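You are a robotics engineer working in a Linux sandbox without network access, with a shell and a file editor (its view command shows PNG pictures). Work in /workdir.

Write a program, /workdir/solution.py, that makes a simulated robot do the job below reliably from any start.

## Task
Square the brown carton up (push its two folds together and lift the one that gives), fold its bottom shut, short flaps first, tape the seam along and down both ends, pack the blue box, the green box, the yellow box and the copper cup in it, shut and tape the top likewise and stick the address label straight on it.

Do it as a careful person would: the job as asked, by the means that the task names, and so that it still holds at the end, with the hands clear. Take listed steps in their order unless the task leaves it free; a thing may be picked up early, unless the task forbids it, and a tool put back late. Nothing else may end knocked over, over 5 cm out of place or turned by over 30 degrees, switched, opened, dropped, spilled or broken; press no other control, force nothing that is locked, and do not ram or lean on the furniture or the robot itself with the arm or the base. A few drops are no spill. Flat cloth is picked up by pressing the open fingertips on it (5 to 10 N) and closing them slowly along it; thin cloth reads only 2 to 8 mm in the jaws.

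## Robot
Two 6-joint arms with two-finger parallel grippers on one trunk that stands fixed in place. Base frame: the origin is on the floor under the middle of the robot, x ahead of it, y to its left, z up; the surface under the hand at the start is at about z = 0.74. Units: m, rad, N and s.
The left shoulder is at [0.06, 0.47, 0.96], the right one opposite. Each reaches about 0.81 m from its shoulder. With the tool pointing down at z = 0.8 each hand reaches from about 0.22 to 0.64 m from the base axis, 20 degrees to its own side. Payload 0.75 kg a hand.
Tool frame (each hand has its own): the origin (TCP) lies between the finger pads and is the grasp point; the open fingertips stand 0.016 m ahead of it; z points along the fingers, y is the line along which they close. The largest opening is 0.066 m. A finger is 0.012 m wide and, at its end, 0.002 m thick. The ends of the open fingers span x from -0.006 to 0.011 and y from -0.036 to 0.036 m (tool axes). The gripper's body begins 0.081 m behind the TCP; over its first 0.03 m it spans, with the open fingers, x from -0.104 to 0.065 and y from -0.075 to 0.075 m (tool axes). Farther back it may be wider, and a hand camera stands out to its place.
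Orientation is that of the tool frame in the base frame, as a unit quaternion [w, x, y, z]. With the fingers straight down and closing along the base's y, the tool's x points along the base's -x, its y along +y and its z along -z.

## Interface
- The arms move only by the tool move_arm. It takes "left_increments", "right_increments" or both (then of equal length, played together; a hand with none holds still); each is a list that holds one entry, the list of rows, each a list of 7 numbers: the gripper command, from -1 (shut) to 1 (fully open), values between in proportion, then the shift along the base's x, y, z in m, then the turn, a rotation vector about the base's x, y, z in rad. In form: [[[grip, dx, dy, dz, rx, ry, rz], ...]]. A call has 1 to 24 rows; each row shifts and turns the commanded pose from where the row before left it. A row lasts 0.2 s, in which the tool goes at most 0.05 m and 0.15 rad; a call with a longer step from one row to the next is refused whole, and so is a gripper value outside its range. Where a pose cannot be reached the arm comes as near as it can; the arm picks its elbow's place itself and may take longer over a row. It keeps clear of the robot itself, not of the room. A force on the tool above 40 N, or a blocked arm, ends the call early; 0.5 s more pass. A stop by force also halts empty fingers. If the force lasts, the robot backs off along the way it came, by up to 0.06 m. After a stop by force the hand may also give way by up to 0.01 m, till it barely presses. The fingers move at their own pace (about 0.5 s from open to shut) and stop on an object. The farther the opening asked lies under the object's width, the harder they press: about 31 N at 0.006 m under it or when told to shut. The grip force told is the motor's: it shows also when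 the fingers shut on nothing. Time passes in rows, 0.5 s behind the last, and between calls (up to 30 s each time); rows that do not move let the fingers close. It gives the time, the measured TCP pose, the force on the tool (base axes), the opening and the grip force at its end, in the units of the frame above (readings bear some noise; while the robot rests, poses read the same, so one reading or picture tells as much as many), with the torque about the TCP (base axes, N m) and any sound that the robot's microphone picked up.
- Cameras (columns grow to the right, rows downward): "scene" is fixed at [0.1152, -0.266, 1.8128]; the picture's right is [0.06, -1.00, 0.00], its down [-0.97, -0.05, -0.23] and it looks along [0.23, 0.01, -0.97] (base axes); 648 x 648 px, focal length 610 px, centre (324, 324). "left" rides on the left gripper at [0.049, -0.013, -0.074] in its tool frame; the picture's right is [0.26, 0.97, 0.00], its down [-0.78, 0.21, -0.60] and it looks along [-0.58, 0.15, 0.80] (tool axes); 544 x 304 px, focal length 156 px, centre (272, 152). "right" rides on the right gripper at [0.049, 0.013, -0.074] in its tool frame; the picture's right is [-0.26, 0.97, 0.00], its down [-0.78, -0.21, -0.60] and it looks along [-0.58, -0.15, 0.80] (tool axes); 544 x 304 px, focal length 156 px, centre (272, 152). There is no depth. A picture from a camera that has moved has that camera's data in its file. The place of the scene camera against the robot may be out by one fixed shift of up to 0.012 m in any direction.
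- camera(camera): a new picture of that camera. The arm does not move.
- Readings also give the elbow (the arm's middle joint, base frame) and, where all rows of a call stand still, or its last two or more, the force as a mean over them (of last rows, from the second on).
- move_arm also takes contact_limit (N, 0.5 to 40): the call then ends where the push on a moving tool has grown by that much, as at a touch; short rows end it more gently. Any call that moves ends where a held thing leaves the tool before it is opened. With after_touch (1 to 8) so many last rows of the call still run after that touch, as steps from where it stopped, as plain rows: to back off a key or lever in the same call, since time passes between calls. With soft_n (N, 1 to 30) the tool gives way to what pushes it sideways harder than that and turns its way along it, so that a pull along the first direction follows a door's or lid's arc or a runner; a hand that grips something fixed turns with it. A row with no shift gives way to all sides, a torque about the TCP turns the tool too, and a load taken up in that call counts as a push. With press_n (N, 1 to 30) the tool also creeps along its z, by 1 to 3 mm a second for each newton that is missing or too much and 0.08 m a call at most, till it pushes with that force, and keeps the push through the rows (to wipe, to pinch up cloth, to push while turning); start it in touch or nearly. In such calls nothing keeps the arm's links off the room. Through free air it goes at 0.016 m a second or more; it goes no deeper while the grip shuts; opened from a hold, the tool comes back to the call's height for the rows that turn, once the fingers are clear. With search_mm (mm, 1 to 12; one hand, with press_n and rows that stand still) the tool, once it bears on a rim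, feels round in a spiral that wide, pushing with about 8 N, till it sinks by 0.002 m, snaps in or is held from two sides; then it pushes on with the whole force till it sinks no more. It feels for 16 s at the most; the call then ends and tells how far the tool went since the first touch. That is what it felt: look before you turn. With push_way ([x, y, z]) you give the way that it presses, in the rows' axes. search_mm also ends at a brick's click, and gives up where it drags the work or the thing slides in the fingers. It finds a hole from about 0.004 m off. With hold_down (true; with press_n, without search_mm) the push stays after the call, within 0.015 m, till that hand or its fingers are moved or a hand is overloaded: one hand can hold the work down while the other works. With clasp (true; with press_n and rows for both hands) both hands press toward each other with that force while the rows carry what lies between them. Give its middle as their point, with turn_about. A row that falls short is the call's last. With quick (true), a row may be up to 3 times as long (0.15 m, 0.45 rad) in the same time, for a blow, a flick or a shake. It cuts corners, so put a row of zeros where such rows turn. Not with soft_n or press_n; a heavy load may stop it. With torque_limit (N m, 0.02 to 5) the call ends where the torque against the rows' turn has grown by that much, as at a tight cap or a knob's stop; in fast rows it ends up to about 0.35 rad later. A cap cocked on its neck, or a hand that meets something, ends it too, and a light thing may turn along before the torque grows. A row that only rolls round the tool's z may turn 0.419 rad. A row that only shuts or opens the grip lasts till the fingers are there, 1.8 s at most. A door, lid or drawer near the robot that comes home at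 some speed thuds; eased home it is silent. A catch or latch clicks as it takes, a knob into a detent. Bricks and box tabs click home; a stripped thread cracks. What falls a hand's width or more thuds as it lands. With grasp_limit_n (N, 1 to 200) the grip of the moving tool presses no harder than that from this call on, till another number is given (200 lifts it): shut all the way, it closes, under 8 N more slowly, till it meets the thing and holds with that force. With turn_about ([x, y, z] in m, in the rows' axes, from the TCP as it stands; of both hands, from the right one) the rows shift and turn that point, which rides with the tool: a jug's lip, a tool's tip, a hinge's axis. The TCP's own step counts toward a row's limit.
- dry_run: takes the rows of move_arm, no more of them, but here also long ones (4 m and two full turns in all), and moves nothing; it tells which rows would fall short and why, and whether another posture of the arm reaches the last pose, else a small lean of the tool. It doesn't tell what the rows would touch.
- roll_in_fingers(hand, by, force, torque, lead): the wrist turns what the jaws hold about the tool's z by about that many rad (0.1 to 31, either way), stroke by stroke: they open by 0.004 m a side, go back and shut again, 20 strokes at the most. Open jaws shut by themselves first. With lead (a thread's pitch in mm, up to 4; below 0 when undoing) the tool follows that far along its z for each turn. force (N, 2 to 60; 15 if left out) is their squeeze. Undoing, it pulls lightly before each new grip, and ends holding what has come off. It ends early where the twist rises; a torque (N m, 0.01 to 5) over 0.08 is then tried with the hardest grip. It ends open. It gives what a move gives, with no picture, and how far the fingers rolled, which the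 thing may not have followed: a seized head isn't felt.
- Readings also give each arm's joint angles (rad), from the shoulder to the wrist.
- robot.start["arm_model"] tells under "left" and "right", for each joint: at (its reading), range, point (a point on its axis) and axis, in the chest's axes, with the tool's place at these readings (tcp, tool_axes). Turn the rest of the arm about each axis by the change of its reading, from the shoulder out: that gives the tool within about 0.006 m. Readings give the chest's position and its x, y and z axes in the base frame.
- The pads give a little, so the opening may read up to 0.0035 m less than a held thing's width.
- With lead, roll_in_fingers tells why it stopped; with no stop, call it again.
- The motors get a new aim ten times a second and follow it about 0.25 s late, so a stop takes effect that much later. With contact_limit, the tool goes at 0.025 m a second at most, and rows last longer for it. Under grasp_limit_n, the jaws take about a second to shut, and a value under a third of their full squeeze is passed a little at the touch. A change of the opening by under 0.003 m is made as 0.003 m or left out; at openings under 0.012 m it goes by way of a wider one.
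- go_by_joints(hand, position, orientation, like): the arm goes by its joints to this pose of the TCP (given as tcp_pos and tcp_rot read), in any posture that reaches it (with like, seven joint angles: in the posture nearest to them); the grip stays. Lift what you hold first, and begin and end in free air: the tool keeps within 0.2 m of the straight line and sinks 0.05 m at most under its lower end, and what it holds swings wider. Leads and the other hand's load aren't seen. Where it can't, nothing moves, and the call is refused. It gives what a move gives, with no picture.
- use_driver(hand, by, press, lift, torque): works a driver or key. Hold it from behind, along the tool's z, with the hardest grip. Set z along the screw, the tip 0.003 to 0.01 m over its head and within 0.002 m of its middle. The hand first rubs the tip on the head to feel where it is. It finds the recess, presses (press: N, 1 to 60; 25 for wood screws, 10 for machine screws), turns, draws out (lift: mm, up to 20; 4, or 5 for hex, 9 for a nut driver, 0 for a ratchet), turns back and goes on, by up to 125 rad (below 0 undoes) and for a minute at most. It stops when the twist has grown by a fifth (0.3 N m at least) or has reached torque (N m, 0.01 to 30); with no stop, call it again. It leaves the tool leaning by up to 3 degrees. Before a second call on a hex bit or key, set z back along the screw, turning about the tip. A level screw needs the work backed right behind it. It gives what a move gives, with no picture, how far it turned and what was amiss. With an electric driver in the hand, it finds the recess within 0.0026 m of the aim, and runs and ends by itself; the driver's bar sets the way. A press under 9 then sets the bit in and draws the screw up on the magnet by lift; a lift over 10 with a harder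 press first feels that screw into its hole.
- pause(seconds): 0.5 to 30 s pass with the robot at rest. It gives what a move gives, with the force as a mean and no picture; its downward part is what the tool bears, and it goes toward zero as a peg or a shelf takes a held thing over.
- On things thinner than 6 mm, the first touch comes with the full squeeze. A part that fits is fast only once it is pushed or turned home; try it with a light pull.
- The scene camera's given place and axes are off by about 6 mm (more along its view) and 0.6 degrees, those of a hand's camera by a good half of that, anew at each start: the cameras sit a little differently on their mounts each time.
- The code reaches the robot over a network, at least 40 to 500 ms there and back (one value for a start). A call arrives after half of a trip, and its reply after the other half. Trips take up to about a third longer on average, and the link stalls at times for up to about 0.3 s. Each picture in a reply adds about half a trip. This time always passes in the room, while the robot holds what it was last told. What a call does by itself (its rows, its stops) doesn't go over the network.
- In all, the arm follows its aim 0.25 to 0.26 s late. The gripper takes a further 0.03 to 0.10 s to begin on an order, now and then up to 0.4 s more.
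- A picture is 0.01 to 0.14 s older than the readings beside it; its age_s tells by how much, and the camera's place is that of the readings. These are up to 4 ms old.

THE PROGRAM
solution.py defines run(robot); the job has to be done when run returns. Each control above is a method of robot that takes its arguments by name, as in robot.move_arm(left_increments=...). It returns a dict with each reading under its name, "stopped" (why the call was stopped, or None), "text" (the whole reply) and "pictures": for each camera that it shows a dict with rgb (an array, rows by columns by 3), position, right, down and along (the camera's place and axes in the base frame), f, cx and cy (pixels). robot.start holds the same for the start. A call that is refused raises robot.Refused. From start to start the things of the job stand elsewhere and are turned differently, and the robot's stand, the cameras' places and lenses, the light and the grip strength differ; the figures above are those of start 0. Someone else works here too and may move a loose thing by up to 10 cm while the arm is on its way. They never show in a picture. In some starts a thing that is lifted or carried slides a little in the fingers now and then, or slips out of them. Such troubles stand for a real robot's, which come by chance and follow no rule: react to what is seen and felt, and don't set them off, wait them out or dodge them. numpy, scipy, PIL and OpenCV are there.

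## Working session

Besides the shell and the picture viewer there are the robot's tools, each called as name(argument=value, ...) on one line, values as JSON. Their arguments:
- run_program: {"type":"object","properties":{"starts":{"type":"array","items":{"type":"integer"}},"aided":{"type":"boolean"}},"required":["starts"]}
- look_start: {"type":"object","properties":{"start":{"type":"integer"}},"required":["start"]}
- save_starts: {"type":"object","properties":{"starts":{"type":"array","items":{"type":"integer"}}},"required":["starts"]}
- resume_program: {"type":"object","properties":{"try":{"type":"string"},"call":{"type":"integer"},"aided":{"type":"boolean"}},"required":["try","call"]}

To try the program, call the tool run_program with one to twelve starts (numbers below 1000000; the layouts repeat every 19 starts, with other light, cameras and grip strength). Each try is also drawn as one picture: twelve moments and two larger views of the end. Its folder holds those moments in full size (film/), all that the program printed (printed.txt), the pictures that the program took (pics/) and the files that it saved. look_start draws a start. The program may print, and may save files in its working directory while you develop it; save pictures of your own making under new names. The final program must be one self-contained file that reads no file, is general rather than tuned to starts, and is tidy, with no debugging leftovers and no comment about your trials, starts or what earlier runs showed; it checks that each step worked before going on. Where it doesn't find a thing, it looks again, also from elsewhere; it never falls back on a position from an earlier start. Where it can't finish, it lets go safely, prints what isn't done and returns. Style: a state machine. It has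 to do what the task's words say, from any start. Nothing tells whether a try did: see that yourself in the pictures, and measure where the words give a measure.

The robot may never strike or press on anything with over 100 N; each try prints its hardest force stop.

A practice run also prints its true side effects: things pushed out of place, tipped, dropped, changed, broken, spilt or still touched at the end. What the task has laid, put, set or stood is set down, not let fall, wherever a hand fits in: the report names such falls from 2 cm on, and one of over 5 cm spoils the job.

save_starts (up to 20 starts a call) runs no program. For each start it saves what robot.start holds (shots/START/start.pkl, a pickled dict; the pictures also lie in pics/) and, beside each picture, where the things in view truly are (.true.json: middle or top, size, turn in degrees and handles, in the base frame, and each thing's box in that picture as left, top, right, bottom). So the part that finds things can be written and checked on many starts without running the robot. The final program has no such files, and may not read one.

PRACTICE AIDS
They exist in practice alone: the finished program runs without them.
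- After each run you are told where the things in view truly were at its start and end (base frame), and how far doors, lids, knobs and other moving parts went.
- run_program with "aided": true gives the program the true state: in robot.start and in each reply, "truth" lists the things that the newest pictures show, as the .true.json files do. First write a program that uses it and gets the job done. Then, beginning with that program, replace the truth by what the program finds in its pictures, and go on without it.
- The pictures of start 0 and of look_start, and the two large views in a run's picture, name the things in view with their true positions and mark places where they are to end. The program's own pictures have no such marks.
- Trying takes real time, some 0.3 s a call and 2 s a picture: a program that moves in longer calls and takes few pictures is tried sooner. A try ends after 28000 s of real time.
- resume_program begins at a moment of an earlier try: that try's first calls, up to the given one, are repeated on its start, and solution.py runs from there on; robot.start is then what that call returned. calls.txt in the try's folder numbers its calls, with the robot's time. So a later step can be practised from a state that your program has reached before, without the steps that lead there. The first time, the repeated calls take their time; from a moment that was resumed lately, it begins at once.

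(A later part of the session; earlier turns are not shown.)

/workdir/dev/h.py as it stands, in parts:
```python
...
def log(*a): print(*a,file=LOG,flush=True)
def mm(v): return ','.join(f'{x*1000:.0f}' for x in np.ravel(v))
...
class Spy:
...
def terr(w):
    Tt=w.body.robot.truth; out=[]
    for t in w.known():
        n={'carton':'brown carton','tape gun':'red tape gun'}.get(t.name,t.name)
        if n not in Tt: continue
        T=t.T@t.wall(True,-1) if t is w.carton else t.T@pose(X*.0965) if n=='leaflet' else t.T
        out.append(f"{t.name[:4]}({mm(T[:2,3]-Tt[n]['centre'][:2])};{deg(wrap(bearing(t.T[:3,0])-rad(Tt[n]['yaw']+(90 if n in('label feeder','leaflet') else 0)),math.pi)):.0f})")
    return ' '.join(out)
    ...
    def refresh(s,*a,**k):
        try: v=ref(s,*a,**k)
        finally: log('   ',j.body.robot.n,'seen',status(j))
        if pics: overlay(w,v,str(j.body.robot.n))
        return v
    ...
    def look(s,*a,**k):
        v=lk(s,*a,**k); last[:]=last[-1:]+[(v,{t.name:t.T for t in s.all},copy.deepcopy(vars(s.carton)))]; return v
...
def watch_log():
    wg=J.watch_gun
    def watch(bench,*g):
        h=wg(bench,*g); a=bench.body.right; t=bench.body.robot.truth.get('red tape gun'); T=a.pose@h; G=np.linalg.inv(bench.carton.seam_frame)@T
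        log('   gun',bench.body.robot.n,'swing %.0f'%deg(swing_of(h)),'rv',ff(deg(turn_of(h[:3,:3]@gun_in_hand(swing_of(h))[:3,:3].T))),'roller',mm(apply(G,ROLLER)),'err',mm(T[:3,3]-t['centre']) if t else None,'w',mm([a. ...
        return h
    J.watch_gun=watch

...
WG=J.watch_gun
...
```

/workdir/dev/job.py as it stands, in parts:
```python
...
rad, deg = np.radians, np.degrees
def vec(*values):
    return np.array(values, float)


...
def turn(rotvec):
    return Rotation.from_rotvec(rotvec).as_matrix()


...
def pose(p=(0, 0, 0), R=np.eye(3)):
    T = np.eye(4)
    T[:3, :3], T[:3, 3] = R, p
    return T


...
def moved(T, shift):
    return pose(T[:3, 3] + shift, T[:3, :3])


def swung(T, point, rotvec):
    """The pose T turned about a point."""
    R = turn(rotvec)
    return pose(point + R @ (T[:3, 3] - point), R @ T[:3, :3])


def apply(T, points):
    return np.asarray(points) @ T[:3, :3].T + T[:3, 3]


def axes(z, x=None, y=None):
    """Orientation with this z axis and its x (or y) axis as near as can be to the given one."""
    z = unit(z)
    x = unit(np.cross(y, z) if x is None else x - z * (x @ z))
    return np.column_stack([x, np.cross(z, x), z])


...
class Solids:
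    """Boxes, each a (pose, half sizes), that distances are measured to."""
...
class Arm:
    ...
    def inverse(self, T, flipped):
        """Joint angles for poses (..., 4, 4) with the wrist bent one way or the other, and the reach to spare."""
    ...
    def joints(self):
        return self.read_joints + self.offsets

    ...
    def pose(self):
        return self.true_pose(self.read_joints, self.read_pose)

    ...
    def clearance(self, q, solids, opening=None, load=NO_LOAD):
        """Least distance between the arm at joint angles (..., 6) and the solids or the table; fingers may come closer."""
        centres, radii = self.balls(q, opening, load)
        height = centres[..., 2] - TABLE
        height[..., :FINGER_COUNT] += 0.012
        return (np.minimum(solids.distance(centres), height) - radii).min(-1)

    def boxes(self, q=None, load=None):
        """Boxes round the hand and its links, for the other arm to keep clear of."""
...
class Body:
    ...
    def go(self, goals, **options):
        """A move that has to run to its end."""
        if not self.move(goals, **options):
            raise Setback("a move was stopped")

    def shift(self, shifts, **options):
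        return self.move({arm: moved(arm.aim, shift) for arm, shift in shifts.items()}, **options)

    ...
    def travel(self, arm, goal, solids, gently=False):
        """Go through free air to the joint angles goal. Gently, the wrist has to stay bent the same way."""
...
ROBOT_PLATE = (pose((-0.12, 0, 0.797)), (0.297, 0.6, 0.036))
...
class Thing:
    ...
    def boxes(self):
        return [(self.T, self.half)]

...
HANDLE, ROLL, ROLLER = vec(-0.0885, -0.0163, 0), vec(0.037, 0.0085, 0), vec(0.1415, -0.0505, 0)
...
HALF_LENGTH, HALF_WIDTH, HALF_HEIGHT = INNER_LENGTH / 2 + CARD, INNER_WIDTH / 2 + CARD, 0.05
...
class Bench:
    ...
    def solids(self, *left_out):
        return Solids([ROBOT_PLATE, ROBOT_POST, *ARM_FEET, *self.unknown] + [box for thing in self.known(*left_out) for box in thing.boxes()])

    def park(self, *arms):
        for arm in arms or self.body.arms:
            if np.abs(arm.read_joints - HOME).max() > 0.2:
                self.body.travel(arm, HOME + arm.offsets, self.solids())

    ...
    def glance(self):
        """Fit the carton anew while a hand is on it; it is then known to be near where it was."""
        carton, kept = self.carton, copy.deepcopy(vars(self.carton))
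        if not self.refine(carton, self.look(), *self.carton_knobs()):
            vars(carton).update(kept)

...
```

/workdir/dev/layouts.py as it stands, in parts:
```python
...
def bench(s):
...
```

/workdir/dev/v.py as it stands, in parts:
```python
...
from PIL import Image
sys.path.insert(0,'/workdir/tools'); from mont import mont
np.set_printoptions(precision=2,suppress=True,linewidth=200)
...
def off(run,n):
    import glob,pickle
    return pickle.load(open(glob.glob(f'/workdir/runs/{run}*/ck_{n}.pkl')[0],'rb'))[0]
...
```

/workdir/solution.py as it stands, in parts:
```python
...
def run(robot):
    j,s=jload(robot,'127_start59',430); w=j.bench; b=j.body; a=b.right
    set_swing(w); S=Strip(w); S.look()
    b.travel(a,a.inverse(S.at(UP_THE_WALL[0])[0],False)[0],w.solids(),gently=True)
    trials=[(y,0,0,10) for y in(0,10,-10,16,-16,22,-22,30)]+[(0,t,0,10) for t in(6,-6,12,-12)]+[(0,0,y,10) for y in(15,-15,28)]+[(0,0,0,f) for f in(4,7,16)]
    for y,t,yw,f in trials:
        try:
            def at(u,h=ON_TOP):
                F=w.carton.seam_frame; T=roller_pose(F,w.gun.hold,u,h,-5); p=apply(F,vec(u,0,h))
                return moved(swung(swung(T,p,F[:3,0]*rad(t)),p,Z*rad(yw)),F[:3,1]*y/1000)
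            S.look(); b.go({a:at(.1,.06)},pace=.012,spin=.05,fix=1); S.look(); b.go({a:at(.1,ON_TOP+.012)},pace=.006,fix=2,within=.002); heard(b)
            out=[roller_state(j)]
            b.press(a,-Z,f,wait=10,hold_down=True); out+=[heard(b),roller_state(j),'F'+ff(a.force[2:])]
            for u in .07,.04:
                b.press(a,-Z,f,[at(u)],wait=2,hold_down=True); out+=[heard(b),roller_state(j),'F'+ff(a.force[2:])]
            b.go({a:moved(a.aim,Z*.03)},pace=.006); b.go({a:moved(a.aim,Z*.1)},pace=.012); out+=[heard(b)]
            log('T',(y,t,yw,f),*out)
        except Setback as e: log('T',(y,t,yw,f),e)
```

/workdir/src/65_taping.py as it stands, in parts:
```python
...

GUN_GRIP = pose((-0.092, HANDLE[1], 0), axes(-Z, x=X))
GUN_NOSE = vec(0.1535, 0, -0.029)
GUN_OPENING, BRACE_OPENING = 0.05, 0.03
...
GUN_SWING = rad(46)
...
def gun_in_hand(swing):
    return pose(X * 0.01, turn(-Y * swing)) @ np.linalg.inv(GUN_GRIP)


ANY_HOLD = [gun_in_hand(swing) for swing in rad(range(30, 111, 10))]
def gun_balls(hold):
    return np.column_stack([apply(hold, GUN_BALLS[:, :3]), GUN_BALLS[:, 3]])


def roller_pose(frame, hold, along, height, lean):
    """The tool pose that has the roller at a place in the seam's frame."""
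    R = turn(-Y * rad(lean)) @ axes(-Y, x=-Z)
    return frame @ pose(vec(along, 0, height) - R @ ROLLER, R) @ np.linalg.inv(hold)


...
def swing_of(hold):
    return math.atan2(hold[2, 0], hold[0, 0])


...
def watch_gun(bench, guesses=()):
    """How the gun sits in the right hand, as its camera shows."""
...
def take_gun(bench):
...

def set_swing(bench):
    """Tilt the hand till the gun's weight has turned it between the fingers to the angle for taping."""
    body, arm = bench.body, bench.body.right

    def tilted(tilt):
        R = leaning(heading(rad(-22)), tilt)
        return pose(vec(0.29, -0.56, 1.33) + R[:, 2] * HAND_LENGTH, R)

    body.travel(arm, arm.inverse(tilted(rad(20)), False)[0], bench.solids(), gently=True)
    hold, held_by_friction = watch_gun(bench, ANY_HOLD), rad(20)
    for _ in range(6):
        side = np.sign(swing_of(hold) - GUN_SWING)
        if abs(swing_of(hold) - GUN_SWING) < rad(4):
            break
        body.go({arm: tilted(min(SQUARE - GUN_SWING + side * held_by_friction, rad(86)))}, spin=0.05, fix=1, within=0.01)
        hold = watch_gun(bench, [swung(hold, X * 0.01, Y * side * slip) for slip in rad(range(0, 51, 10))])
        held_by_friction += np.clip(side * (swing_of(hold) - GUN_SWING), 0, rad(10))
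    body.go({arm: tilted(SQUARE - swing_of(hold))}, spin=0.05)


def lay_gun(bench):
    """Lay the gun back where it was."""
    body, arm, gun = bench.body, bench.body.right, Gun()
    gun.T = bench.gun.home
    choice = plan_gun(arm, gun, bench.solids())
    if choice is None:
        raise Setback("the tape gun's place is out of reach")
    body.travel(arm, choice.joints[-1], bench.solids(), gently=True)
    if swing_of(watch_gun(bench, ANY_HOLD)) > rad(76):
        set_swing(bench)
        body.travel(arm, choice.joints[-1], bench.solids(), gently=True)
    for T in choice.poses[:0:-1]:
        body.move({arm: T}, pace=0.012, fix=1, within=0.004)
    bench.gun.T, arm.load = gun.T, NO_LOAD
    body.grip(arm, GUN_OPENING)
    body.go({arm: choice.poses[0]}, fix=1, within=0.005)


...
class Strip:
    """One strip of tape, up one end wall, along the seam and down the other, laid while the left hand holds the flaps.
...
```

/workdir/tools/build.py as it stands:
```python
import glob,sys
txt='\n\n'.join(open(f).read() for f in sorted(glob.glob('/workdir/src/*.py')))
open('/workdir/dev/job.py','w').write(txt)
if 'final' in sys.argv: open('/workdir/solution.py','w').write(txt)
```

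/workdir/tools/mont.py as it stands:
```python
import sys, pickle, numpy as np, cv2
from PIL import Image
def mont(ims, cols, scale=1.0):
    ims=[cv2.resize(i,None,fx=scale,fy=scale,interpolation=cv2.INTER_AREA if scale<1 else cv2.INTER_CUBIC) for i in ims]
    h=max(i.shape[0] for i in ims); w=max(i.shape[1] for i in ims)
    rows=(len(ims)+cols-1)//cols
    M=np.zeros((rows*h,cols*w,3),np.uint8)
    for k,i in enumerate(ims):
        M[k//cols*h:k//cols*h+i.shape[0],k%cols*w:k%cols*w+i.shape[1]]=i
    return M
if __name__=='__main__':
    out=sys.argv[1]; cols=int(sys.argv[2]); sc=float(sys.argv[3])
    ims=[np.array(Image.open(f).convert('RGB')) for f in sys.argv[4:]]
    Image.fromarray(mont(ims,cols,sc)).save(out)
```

View /workdir/view/a.png

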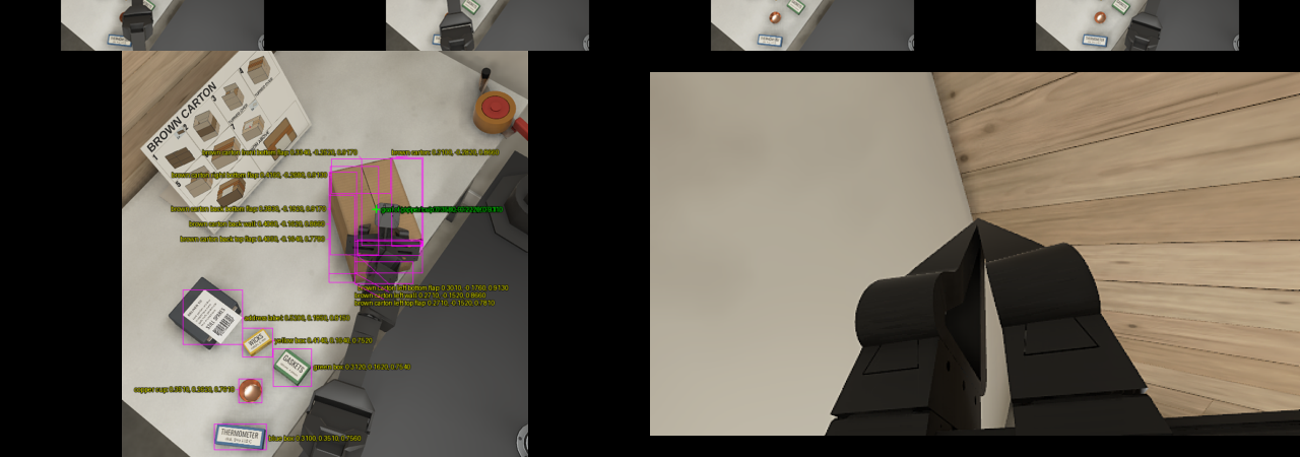

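```bash
cd /workdir
python3 - <<'E'
import sys; sys.path.insert(0,'/workdir/tools'); from sub import *
s=open('src/65_taping.py').read()
a=s.index('def set_swing'); b=s.index('def lay_gun')
new='''def set_swing(bench):
    """Turn the gun between the fingers to the angle for taping: the hand tilts while the carton's near wall holds the nose back."""
    body, arm = bench.body, bench.body.right

    def beside_wall(swing, gap, height):
        hold = swung(bench.gun.hold, GUN_PIVOT, Y * (swing_of(bench.gun.hold) - swing))
        return roller_pose(bench.carton.seam_frame @ pose(Y * (GUN_NOSE[2] - HALF_WIDTH - gap)), hold, 0.06, height, 0)

    body.travel(arm, arm.inverse(beside_wall(rad(70), 0.04, 0.04), False)[0], bench.solids(), gently=True)
    swing = swing_of(watch_gun(bench, ANY_HOLD))
    bench.glance()
    body.go({arm: [beside_wall(swing, 0.03, 0.03), beside_wall(swing, 0.015, -0.025)]}, pace=0.01, spin=0.05, fix=1, within=0.003)
    wanted = GUN_SWING
    for _ in range(3):
        body.go({arm: beside_wall(wanted, 0, -0.025)}, pace=0.006, spin=0.04, fix=1, within=0.003)
        swing = swing_of(watch_gun(bench, ANY_HOLD))
        if swing < GUN_SWING + rad(3):
            break
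        wanted -= min(swing - GUN_SWING, rad(6))
    body.go({arm: [beside_wall(swing, 0.02, -0.02), beside_wall(swing, 0.025, 0.05)]}, pace=0.01, spin=0.05)


'''
s=s[:a]+new+s[b:]
open('src/65_taping.py','w').write(s)
sub('65','''GUN_GRIP = pose((-0.092, HANDLE[1], 0), axes(-Z, x=X))
''','''GUN_GRIP = pose((-0.092, HANDLE[1], 0.006), axes(-Z, x=X))
GUN_PIVOT = vec(0.003, 0, 0.013)
''','''    return pose(X * 0.01, turn(-Y * swing)) @ np.linalg.inv(GUN_GRIP)''','''    return swung(np.linalg.inv(GUN_GRIP), GUN_PIVOT, -Y * swing)''',
'''    body.travel(arm, choice.joints[-1], bench.solids(), gently=True)
    if swing_of(watch_gun(bench, ANY_HOLD)) > rad(76):
        set_swing(bench)
        body.travel(arm, choice.joints[-1], bench.solids(), gently=True)
    for T in choice.poses[:0:-1]:
''','''    body.travel(arm, choice.joints[-1], bench.solids(), gently=True)
    for _ in range(4):
        nose = (arm.pose @ watch_gun(bench, ANY_HOLD))[:3, 0]
        steep = math.atan2(-nose[2], nose @ gun.T[:3, 0])
        if steep < rad(78):
            break
        body.go({arm: swung(arm.aim, arm.tip, gun.T[:3, 1] * (rad(72) - steep))}, spin=0.04)
    for T in choice.poses[-2:0:-1]:
''')
E
python3 tools/build.py
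python3 - <<'E'
s=open('/workdir/dev/h.py').read()
s=s.replace("'err',mm(T[:3,3]-t['centre']) if t else None,'w',mm([a.width]))","'pv',mm(apply(np.linalg.inv(h),GUN_PIVOT)[::2]),'err',mm(T[:3,3]-t['centre']) if t else None,'w',mm([a.width]))")
open('/workdir/dev/h.py','w').write(s)
s=open('/workdir/solution.py').read()
s=s.replace("430); w","415); w").replace("    set_swing(w); S=Strip(w); S.look()","    watch_log(); take_gun(w); set_swing(w); S=Strip(w); S.look(); J.watch_gun=WG")
s+="    watch_log(); set_swing(w); set_swing(w); b.shift({b.left:Z*.05}); w.park(b.left); lay_gun(w); w.refresh(); log(terr(w),mm((w.gun.T-w.gun.home)[:3,3]))\n"
open('/workdir/solution.py','w').write(s)
E
tools/py - <<'E'
from v import *
j=off('127_start59',430); w=j.bench; a=j.body.right
for sw,gap,h in((70,.04,.04),(85,.015,-.025),(46,0,-.025),(40,0,-.025)):
    hold=gun_in_hand(rad(sw))
    for dz in 0,-.0745:
        T=roller_pose(moved(w.carton.seam_frame,Z*dz)@pose(Y*(GUN_NOSE[2]-HALF_WIDTH-gap)),hold,.06,h,0); q,sp=a.inverse(T,False); print(sw,dz,deg(q).round(),mm([sp]),mm([a.clearance(q,Solids(j.body.left.boxes()+[ROBOT_PLATE]),.02,gun_balls(hold))]))
E
```

```text
70 0 [  6. -17.  83.  14. 100. -41.] 114 145
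70 -0.0745 [  6. -21. 101.  14.  86. -45.] 178 122
85 0 [ 16.  -9.  86.   3.  99. -34.] 125 134
85 -0.0745 [ 16. -11. 102.   3.  85. -35.] 180 63
46 0 [ -1. -27. 112.  36.  68. -58.] 221 128
46 -0.0745 [ -1. -26. 126.  41.  57. -68.] 280 64
40 0 [ -5. -28. 117.  44.  66. -65.] 239 128
40 -0.0745 [ -5. -27. 130.  50.  56. -77.] 298 63
```

resume_program(try="127_start59", call=415, aided=true)

```text
start 59: the program ran to its end; ended at 1159 s after 349 calls; force stops 0; side effects: none; picture: runs/129_start59/film.png
truly, at the start (base frame, m): brown carton middle [0.42, -0.125, 0.742], turned -90.0 degrees; blue box middle [0.539, 0.047, 0.756], turned -13.0 degrees; brown carton inside top [0.375, -0.125, 0.818], turned -90.0 degrees; green box middle [0.354, 0.036, 0.754], turned -15.0 degrees; yellow box middle [0.414, 0.164, 0.752], turned -107.0 degrees; copper cup middle [0.351, 0.262, 0.761], turned -135.0 degrees; address label middle [0.52, 0.185, 0.815], turned -90.0 degrees; brown carton left bottom flap middle [0.335, -0.09, 0.748], turned to 0.0 degrees (shut 90.0, open 0.0); brown carton front bottom flap middle [0.331, -0.125, 0.742], turned to 0.0 degrees (shut 90.0, open 0.0); brown carton left wall middle [0.42, -0.09, 0.748], turned to 2.0 degrees (shut 90.0, open 0.0); brown carton back bottom flap middle [0.331, -0.275, 0.751], turned to 0.0 degrees (shut 90.0, open 0.0); brown carton left top flap middle [0.505, -0.09, 0.748], turned to 0.0 degrees (shut 90.0, open 0.0); brown carton back wall middle [0.42, -0.275, 0.751], turned to 178.0 degrees (shut 90.0, open 0.0); brown carton front top flap middle [0.509, -0.125, 0.742], turned to 0.0 degrees (shut 90.0, open 0.0); label feeder middle [0.546, 0.185, 0.777], turned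 -90.0 degrees; brown carton back top flap middle [0.509, -0.275, 0.751], turned to 0.0 degrees (shut 90.0, open 0.0)
truly, at the end (base frame, m): brown carton middle [0.309, -0.282, 0.866], turned -39.0 degrees; blue box middle [0.31, 0.351, 0.756], turned -150.0 degrees; brown carton inside top [0.357, -0.222, 0.911], turned -39.0 degrees; green box middle [0.312, 0.162, 0.754], turned 180.0 degrees; yellow box middle [0.414, 0.164, 0.752], turned -107.0 degrees; copper cup middle [0.351, 0.262, 0.761], turned -135.0 degrees; address label middle [0.52, 0.185, 0.815], turned -90.0 degrees; brown carton front bottom flap middle [0.333, -0.253, 0.917], turned to 90.5 degrees (shut 90.0, open 0.0); brown carton right bottom flap middle [0.415, -0.268, 0.911], turned to 93.4 degrees (shut 90.0, open 0.0); brown carton right wall middle [0.445, -0.292, 0.866], turned to 89.8 degrees (shut 90.0, open 0.0); red tape gun middle [0.454, -0.494, 0.769], turned 12.0 degrees; brown carton left bottom flap middle [0.3, -0.176, 0.911], turned to 93.3 degrees (shut 90.0, open 0.0)
truly, parts that move: brown carton left bottom flap turns from 90 (shut) to 0 (open) degrees: 0 at the start, 0 to 150.6 on the way, 93.3 at the end; brown carton front bottom flap turns from 90 (shut) to 0 (open) degrees: 0 at the start, -1.6 to 90.7 on the way, 90.5 at the end; brown carton left wall turns from 90 (shut) to 0 (open) degrees: 2 at the start, 2 to 135 on the way, 89.8 at the end; brown carton back bottom flap turns from 90 (shut) to 0 (open) degrees: 0 at the start, -8.6 to 90.8 on the way, 90.5 at the end; brown carton left top flap turns from 90 (shut) to 0 (open) degrees: 0 at the start, 0 to 0 on the way, 0 at the end; brown carton back wall turns from 90 (shut) to 0 (open) degrees: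 178 at the start, 45 to 178 on the way, 90.2 at the end; brown carton front top flap turns from 90 (shut) to 0 (open) degrees: 0 at the start, -1.4 to 9.3 on the way, 1.4 at the end; brown carton back top flap turns from 90 (shut) to 0 (open) degrees: 0 at the start, 0 to 7.3 on the way, 1.6 at the end
```

```bash
cd /workdir; grep -v heard runs/129*/log.txt | cut -c1-260
```

```text
   gun 428 swing 68 rv -0,0,1 roller 356,-93,-63 pv -83,-8 err 0,-4,6 w 22
   gun 434 swing 74 rv -1,0,2 roller 53,-136,31 pv -87,-8 err -6,-4,10 w 22
   gun 440 swing 47 rv -1,-0,-1 roller 65,-106,-41 pv -99,-7 err 0,-1,0 w 22
   gun 443 swing 48 rv -0,-0,-0 roller 59,-130,55 pv -99,-8 err 0,0,-1 w 22
T (0, 0, 0, 10) (99,0,26) ln-5 tl0 yw-0 sw48 r (97,3,12) ln-5 tl1 yw-1 sw47 F11 rr (71,4,11) ln-5 tl1 yw0 sw47 F13 r (38,2,11) ln-5 tl0 yw-0 sw47 F12 rs
T (10, 0, 0, 10) (101,10,24) ln-5 tl0 yw0 sw47 r (97,17,11) ln-5 tl2 yw-1 sw47 F11 - (73,16,11) ln-5 tl1 yw-1 sw47 F8 rr (39,7,11) ln-5 tl-1 yw0 sw46 F13 s
T (-10, 0, 0, 10) (97,-14,25) ln-6 tl-1 yw0 sw47 r (95,-10,11) ln-5 tl1 yw-0 sw46 F12 rr (71,-7,11) ln-5 tl1 yw-0 sw46 F12 r (42,-9,11) ln-5 tl-0 yw-0 sw46 F10 s
T (16, 0, 0, 10) (100,14,22) ln-5 tl-1 yw-0 sw46 - (97,18,11) ln-5 tl1 yw-1 sw45 F11 - (71,19,11) ln-5 tl1 yw0 sw45 F10 - (39,16,11) ln-5 tl-0 yw0 sw45 F12 srs
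T (-16, 0, 0, 10) (100,-15,31) ln-5 tl0 yw-1 sw45 r (98,-9,11) ln-5 tl2 yw-1 sw45 F11 rr (71,-12,11) ln-5 tl1 yw0 sw45 F12 - (41,-18,11) ln-4 tl-0 yw-0 sw44 F12 s
T (22, 0, 0, 10) (98,19,23) ln-5 tl-1 yw-0 sw45 - (96,26,11) ln-5 tl1 yw-1 sw45 F10 - (74,27,10) ln-5 tl1 yw-0 sw45 F12 - (37,20,11) ln-5 tl-1 yw0 sw44 F12 -
T (-22, 0, 0, 10) (101,-23,26) ln-5 tl0 yw-0 sw45 - (96,-17,11) ln-4 tl2 yw-1 sw44 F10 - (73,-19,11) ln-5 tl1 yw-0 sw44 F11 - (38,-21,11) ln-5 tl-0 yw-0 sw44 F10 -
T (30, 0, 0, 10) (98,25,25) ln-5 tl-1 yw0 sw44 - (96,30,11) ln-5 tl0 yw-0 sw44 F11 - (74,35,11) ln-4 tl1 yw-0 sw44 F11 - (40,31,11) ln-5 tl0 yw-0 sw44 F13 -
T (0, 6, 0, 10) (102,2,26) ln-5 tl6 yw-0 sw44 r (95,10,13) ln-5 tl8 yw-1 sw44 F9 r (74,11,13) ln-4 tl9 yw-0 sw46 F8 rr (40,-1,12) ln-5 tl6 yw-0 sw45 F13 rs
T (0, -6, 0, 10) (100,1,25) ln-5 tl-6 yw0 sw45 r (97,2,12) ln-5 tl-5 yw-1 sw44 F12 r (74,4,12) ln-5 tl-5 yw0 sw44 F8 rr (39,-1,12) ln-5 tl-6 yw-0 sw44 F8 s
T (0, 12, 0, 10) (98,-1,28) ln-5 tl12 yw0 sw44 r (95,10,14) ln-6 tl14 yw-1 sw44 F10 r (74,13,15) ln-4 tl16 yw1 sw47 F10 r (40,22,15) ln-6 tl17 yw-1 sw52 F8 s
  ! 638 move_arm  ['right hand out of reach, approached as far as the arm can: row 13 (row 13: the arm is stretched; short by 0.012 m and 0.035 rad)']
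T (0, -12, 0, 10) a move was stopped
  ! 654 move_arm  ['right hand out of reach, approached as far as the arm can: row 8 (row 8: the arm is stretched; short by 0.013 m and 0.0 rad)']
T (0, 0, 15, 10) a move was stopped
T (0, 0, -15, 10) (99,-1,27) ln-5 tl-0 yw-15 sw54 r (99,7,11) ln-4 tl2 yw-18 sw54 F11 rr (72,6,11) ln-5 tl1 yw-17 sw54 F14 r (40,2,11) ln-5 tl0 yw-14 sw54 F12 rs
  ! 675 move_arm  ['right hand out of reach, approached as far as the arm can: row 15 (row 15: the arm is stretched; short by 0.004 m and 0.035 rad)']
T (0, 0, 28, 10) a move was stopped
T (0, 0, 0, 4) (97,0,26) ln-5 tl-0 yw-0 sw54 r (97,1,11) ln-5 tl1 yw-1 sw54 F8 rr (72,1,11) ln-5 tl0 yw-0 sw54 F7 r (39,2,11) ln-5 tl1 yw0 sw54 F10 s
T (0, 0, 0, 7) (100,-2,27) ln-5 tl-0 yw-0 sw54 r (98,1,11) ln-5 tl1 yw-1 sw54 F9 rr (73,1,11) ln-4 tl0 yw0 sw54 F11 r (40,-3,11) ln-5 tl-1 yw1 sw53 F9 s
T (0, 0, 0, 16) (97,0,27) ln-5 tl0 yw1 sw54 r (96,7,11) ln-4 tl2 yw-0 sw52 F18 rr (71,3,10) ln-5 tl1 yw-1 sw52 F13 r (40,-0,10) ln-5 tl0 yw0 sw52 F15 rs
   gun 727 swing 52 rv -2,-0,0 roller 60,-228,39 pv -98,-7 err 1,1,0 w 22
   gun 733 swing 47 rv -1,-0,-1 roller 65,-103,-29 pv -98,-7 err 2,2,-0 w 22
   gun 736 swing 45 rv -1,-0,-0 roller 59,-241,67 pv -98,-6 err 0,0,0 w 22
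   gun 741 swing 45 rv -1,-0,-0 roller 62,-110,-25 pv -98,-7 err 0,-1,-0 w 22
   gun 751 swing 77 rv -0,0,1 roller 351,-98,-42 pv -88,-7 err -0,-4,11 w 22
cart(1,-1;0) labe(4,-1;-0) tape(-0,-1;0) gree(4,-4;0) yell(4,-0;-1) blue(6,-1;0) copp(4,-0;-33) leaf(2,-2;0) 5,18,0
```

```bash
cd /workdir
sed -n '/square/,/fold_short/p' runs/127_start61/log.txt | cut -c1-170; sed -n '/^447/,/^467/p' runs/127_start61/log.txt | cut -c1-170; echo; sed -n '/square/,$p' runs/127_start63/log.txt | cut -c1-170|grep -v "^[0-9]* square"; echo;  sed -n '/square/,$p' runs/127_start64/log.txt | cut -c1-170|grep -v "^[0-9]* square"; python3 tools/mont.py view/a.png 3 0.8 runs/127_start61/p_sb215.png runs/127_start61/p_sb458.png runs/127_start63/p_sb291.png runs/127_start64/p_sb203.png runs/127_start64/p_sv619.png runs/127_start73/p_sb427.png
```

```text
99 square
    100 seen C(325,-163) y-85 r90 a2/178 s0,0,0,0 l0,0,0,0 [] err cart(-4,2;-0)
  > 100 take left copper cup
121 square
    125 seen C(325,-163) y-85 r90 a2/178 s0,0,0,0 l0,0,0,0 [] err cart(-4,2;-0)
  > 125 take right blue box
149 square
    154 seen C(325,-163) y-85 r90 a2/178 s0,0,0,0 l0,0,0,0 [] err cart(-4,2;-0)
  > 154 raise_walls
  ! 215 move_arm stopped in row 3 (left hand): the force on the tool passed its limit at 40 N (the readings []
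  SETBACK 215 a move was stopped ['square', 'g', 'raise_walls', 'go']
  ! 219 move_arm stopped in row 4 (left hand): the force on the tool passed its limit at 40 N (the readings []
223 square
    230 seen C(332,-158) y-86 r90 a17/17 s0,0,0,0 l1,0,-0,0 [] err cart(-4,2;-0)
  > 230 raise_walls
277 square
    280 seen C(335,-145) y-87 r90 a92/93 s0,0,0,0 l1,1,2,0 [] err cart(-5,5;0)
280 fold_short
447 fetch_gun
  SETBACK 458 the tape gun is not between the fingers ['fetch_gun', 'take_gun']
467 check_flaps

    89 seen C(405,-73) y-85 r90 a3/2 s0,0,0,0 l0,0,0,0 [] err cart(1,3;0)
  > 89 take left yellow box
    116 seen C(405,-73) y-85 r90 a3/2 s0,0,0,0 l0,0,0,0 [] err cart(1,3;0)
  > 116 take left green box
    144 seen C(405,-73) y-85 r90 a3/2 s0,0,0,0 l0,0,0,0 [] err cart(1,3;0)
  > 144 slide right carton
    163 seen C(374,-71) y-93 r90 a2/2 s0,0,0,0 l0,0,0,0 [] err cart(1,3;-0)
  > 163 raise_walls
    248 seen C(385,9) y76 r90 a46/18 s0,0,0,0 l3,0,-1,22 [] err cart(-40,-134;1)
  > 248 slide right carton
    270 seen C(346,-111) y38 r90 a39/2 s0,0,0,0 l2,1,3,17 [] err cart(-119,-87;0)
  > 270 slide right carton
    291 seen C(306,-81) y28 r90 a40/2 s0,0,0,0 l2,4,21,12 [] err cart(-131,-66;0)
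  SETBACK 291 there is no room to square the carton ['square']
    295 seen C(306,-81) y28 r90 a40/[] s0,0,0,0 l2,5,21,12 [] err cart(-131,-66;0)
  > 295 slide right carton
    316 seen C(431,5) y-160 r90 a9/178 s0,0,0,0 l2,7,14,5 [] err cart(-1,2;0)
  SETBACK 316 there is no room to square the carton ['square']
    320 seen C(431,5) y-160 r90 a9/[] s0,0,0,0 l2,7,14,5 [] err cart(-1,2;0)
  SETBACK 320 there is no room to square the carton ['square']
    324 seen C(431,5) y-160 r90 a9/[] s0,0,0,0 l2,7,14,5 [] err cart(-1,2;0)
  SETBACK 324 there is no room to square the carton ['square']
325 END square cart(-1,2;0) labe(1,17;-8) tape(4,3;1) gree(-4,10;-1) yell(-1,1;1) blue(-2,5;1) copp(-1,2;-76) leaf(-7,11;3)
326  address(404,324,815)y-101t0 blue(544,274,756)y19t0 copper(222,193,761)y-90t0 green(543,324,754)y-160t0 yellow(293,277,752)y-1t0
real 1216 s

    100 seen C(378,-192) y-99 r90 a2/2 s0,0,0,0 l0,0,0,0 [] err cart(0,-4;-1)
  > 100 slide right carton
    116 seen C(359,-224) y-82 r90 a2/2 s0,0,0,0 l0,0,0,0 [] err cart(-19,-36;16)
  > 116 take right blue box
    143 seen C(359,-224) y-82 r90 a2/2 s0,0,0,0 l0,0,0,0 [] err cart(-19,-36;16)
  > 143 raise_walls
  ! 203 move_arm stopped in row 3 (left hand): the force on the tool passed its limit at 40 N (the readings []
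  SETBACK 203 a move was stopped ['square', 'g', 'raise_walls', 'go']
  ! 207 move_arm stopped in row 4 (left hand): the force on the tool passed its limit at 40 N (the readings []
    220 seen C(362,-229) y-87 r90 a18/18 s0,0,0,0 l0,0,0,0 [] err cart(-1,-3;-1)
  > 220 take right blue box
    250 seen C(362,-229) y-87 r90 a18/18 s0,0,0,0 l0,0,0,0 [] err cart(-1,-3;-1)
  > 250 take left blue box
    281 seen C(362,-229) y-87 r90 a18/18 s0,0,0,0 l0,0,0,0 [] err cart(-1,-3;-1)
  > 281 raise_walls
  ! 312 move_arm stopped in row 3 (left hand): the force on the tool passed its limit at 40 N (the readings []
  SETBACK 312 a move was stopped ['square', 'g', 'raise_walls', 'go']
    328 seen C(362,-197) y-89 r90 a21/21 s0,0,0,0 l0,-0,-0,1 [] err cart(0,-4;-1)
  > 328 slide right carton
    344 seen C(362,-198) y-88 r90 a6/6 s0,0,0,0 l0,0,0,1 [] err cart(0,-4;-0)
  > 344 slide right carton
    360 seen C(352,-226) y-80 r90 a3/2 s0,0,0,0 l0,0,0,1 [] err cart(-0,-4;-0)
  > 360 raise_walls
  ! 424 move_arm stopped in row 2 (left hand): the force on the tool passed its limit at 40 N (the readings []
  SETBACK 424 a move was stopped ['square', 'g', 'raise_walls', 'go']
  ! 428 move_arm stopped in row 4 (left hand): the force on the tool passed its limit at 40 N (the readings []
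    441 seen C(365,-240) y-73 r90 a21/22 s0,0,0,0 l1,-1,0,1 [] err cart(-0,-4;-1)
  > 441 raise_walls
    509 seen C(375,-266) y-73 r90 a93/93 s0,0,0,0 l1,-1,0,1 [] err cart(-1,-3;-1)
509 fold_short
    510 seen C(375,-266) y-73 r90 a93/93 s0,0,0,0 l1,-0,-0,1 [] err cart(-1,-3;-1)
  > 510 pinch_and_lead right
546 fold_short
    550 seen C(344,-254) y-93 r0 a90/90 s0,0,0,0 l-1,1,1,1 [] err cart(0,-4;-0)
  > 550 pinch_and_lead right
572 fold_short
    576 seen C(339,-159) y-53 r0 a80/80 s0,0,0,0 l-2,-0,0,1 [] err cart(0,-4;-0)
612 fold_long
    619 seen C(339,-159) y-53 r0 a80/65 s90,90,0,0 l-0,1,-4,1 [] err cart(-50,18;-44)
  SETBACK 619 the carton is not to be seen ['fold_long', 'refresh', 'refresh']
620 END fold_long cart(-50,18;-44) labe(2,-4;0) tape(-3,-5;-0) gree(5,-3;-1) yell(3,-2;-0) blue(3,-3;0) copp(3,-4;26) leaf(1,-12;-3)
621  address(414,25,815)y-57t0 blue(337,281,756)y-180t0 copper(335,193,761)y165t0 green(524,226,754)y71t0 yellow(277,112,752)y-110t0
real 764 s
```

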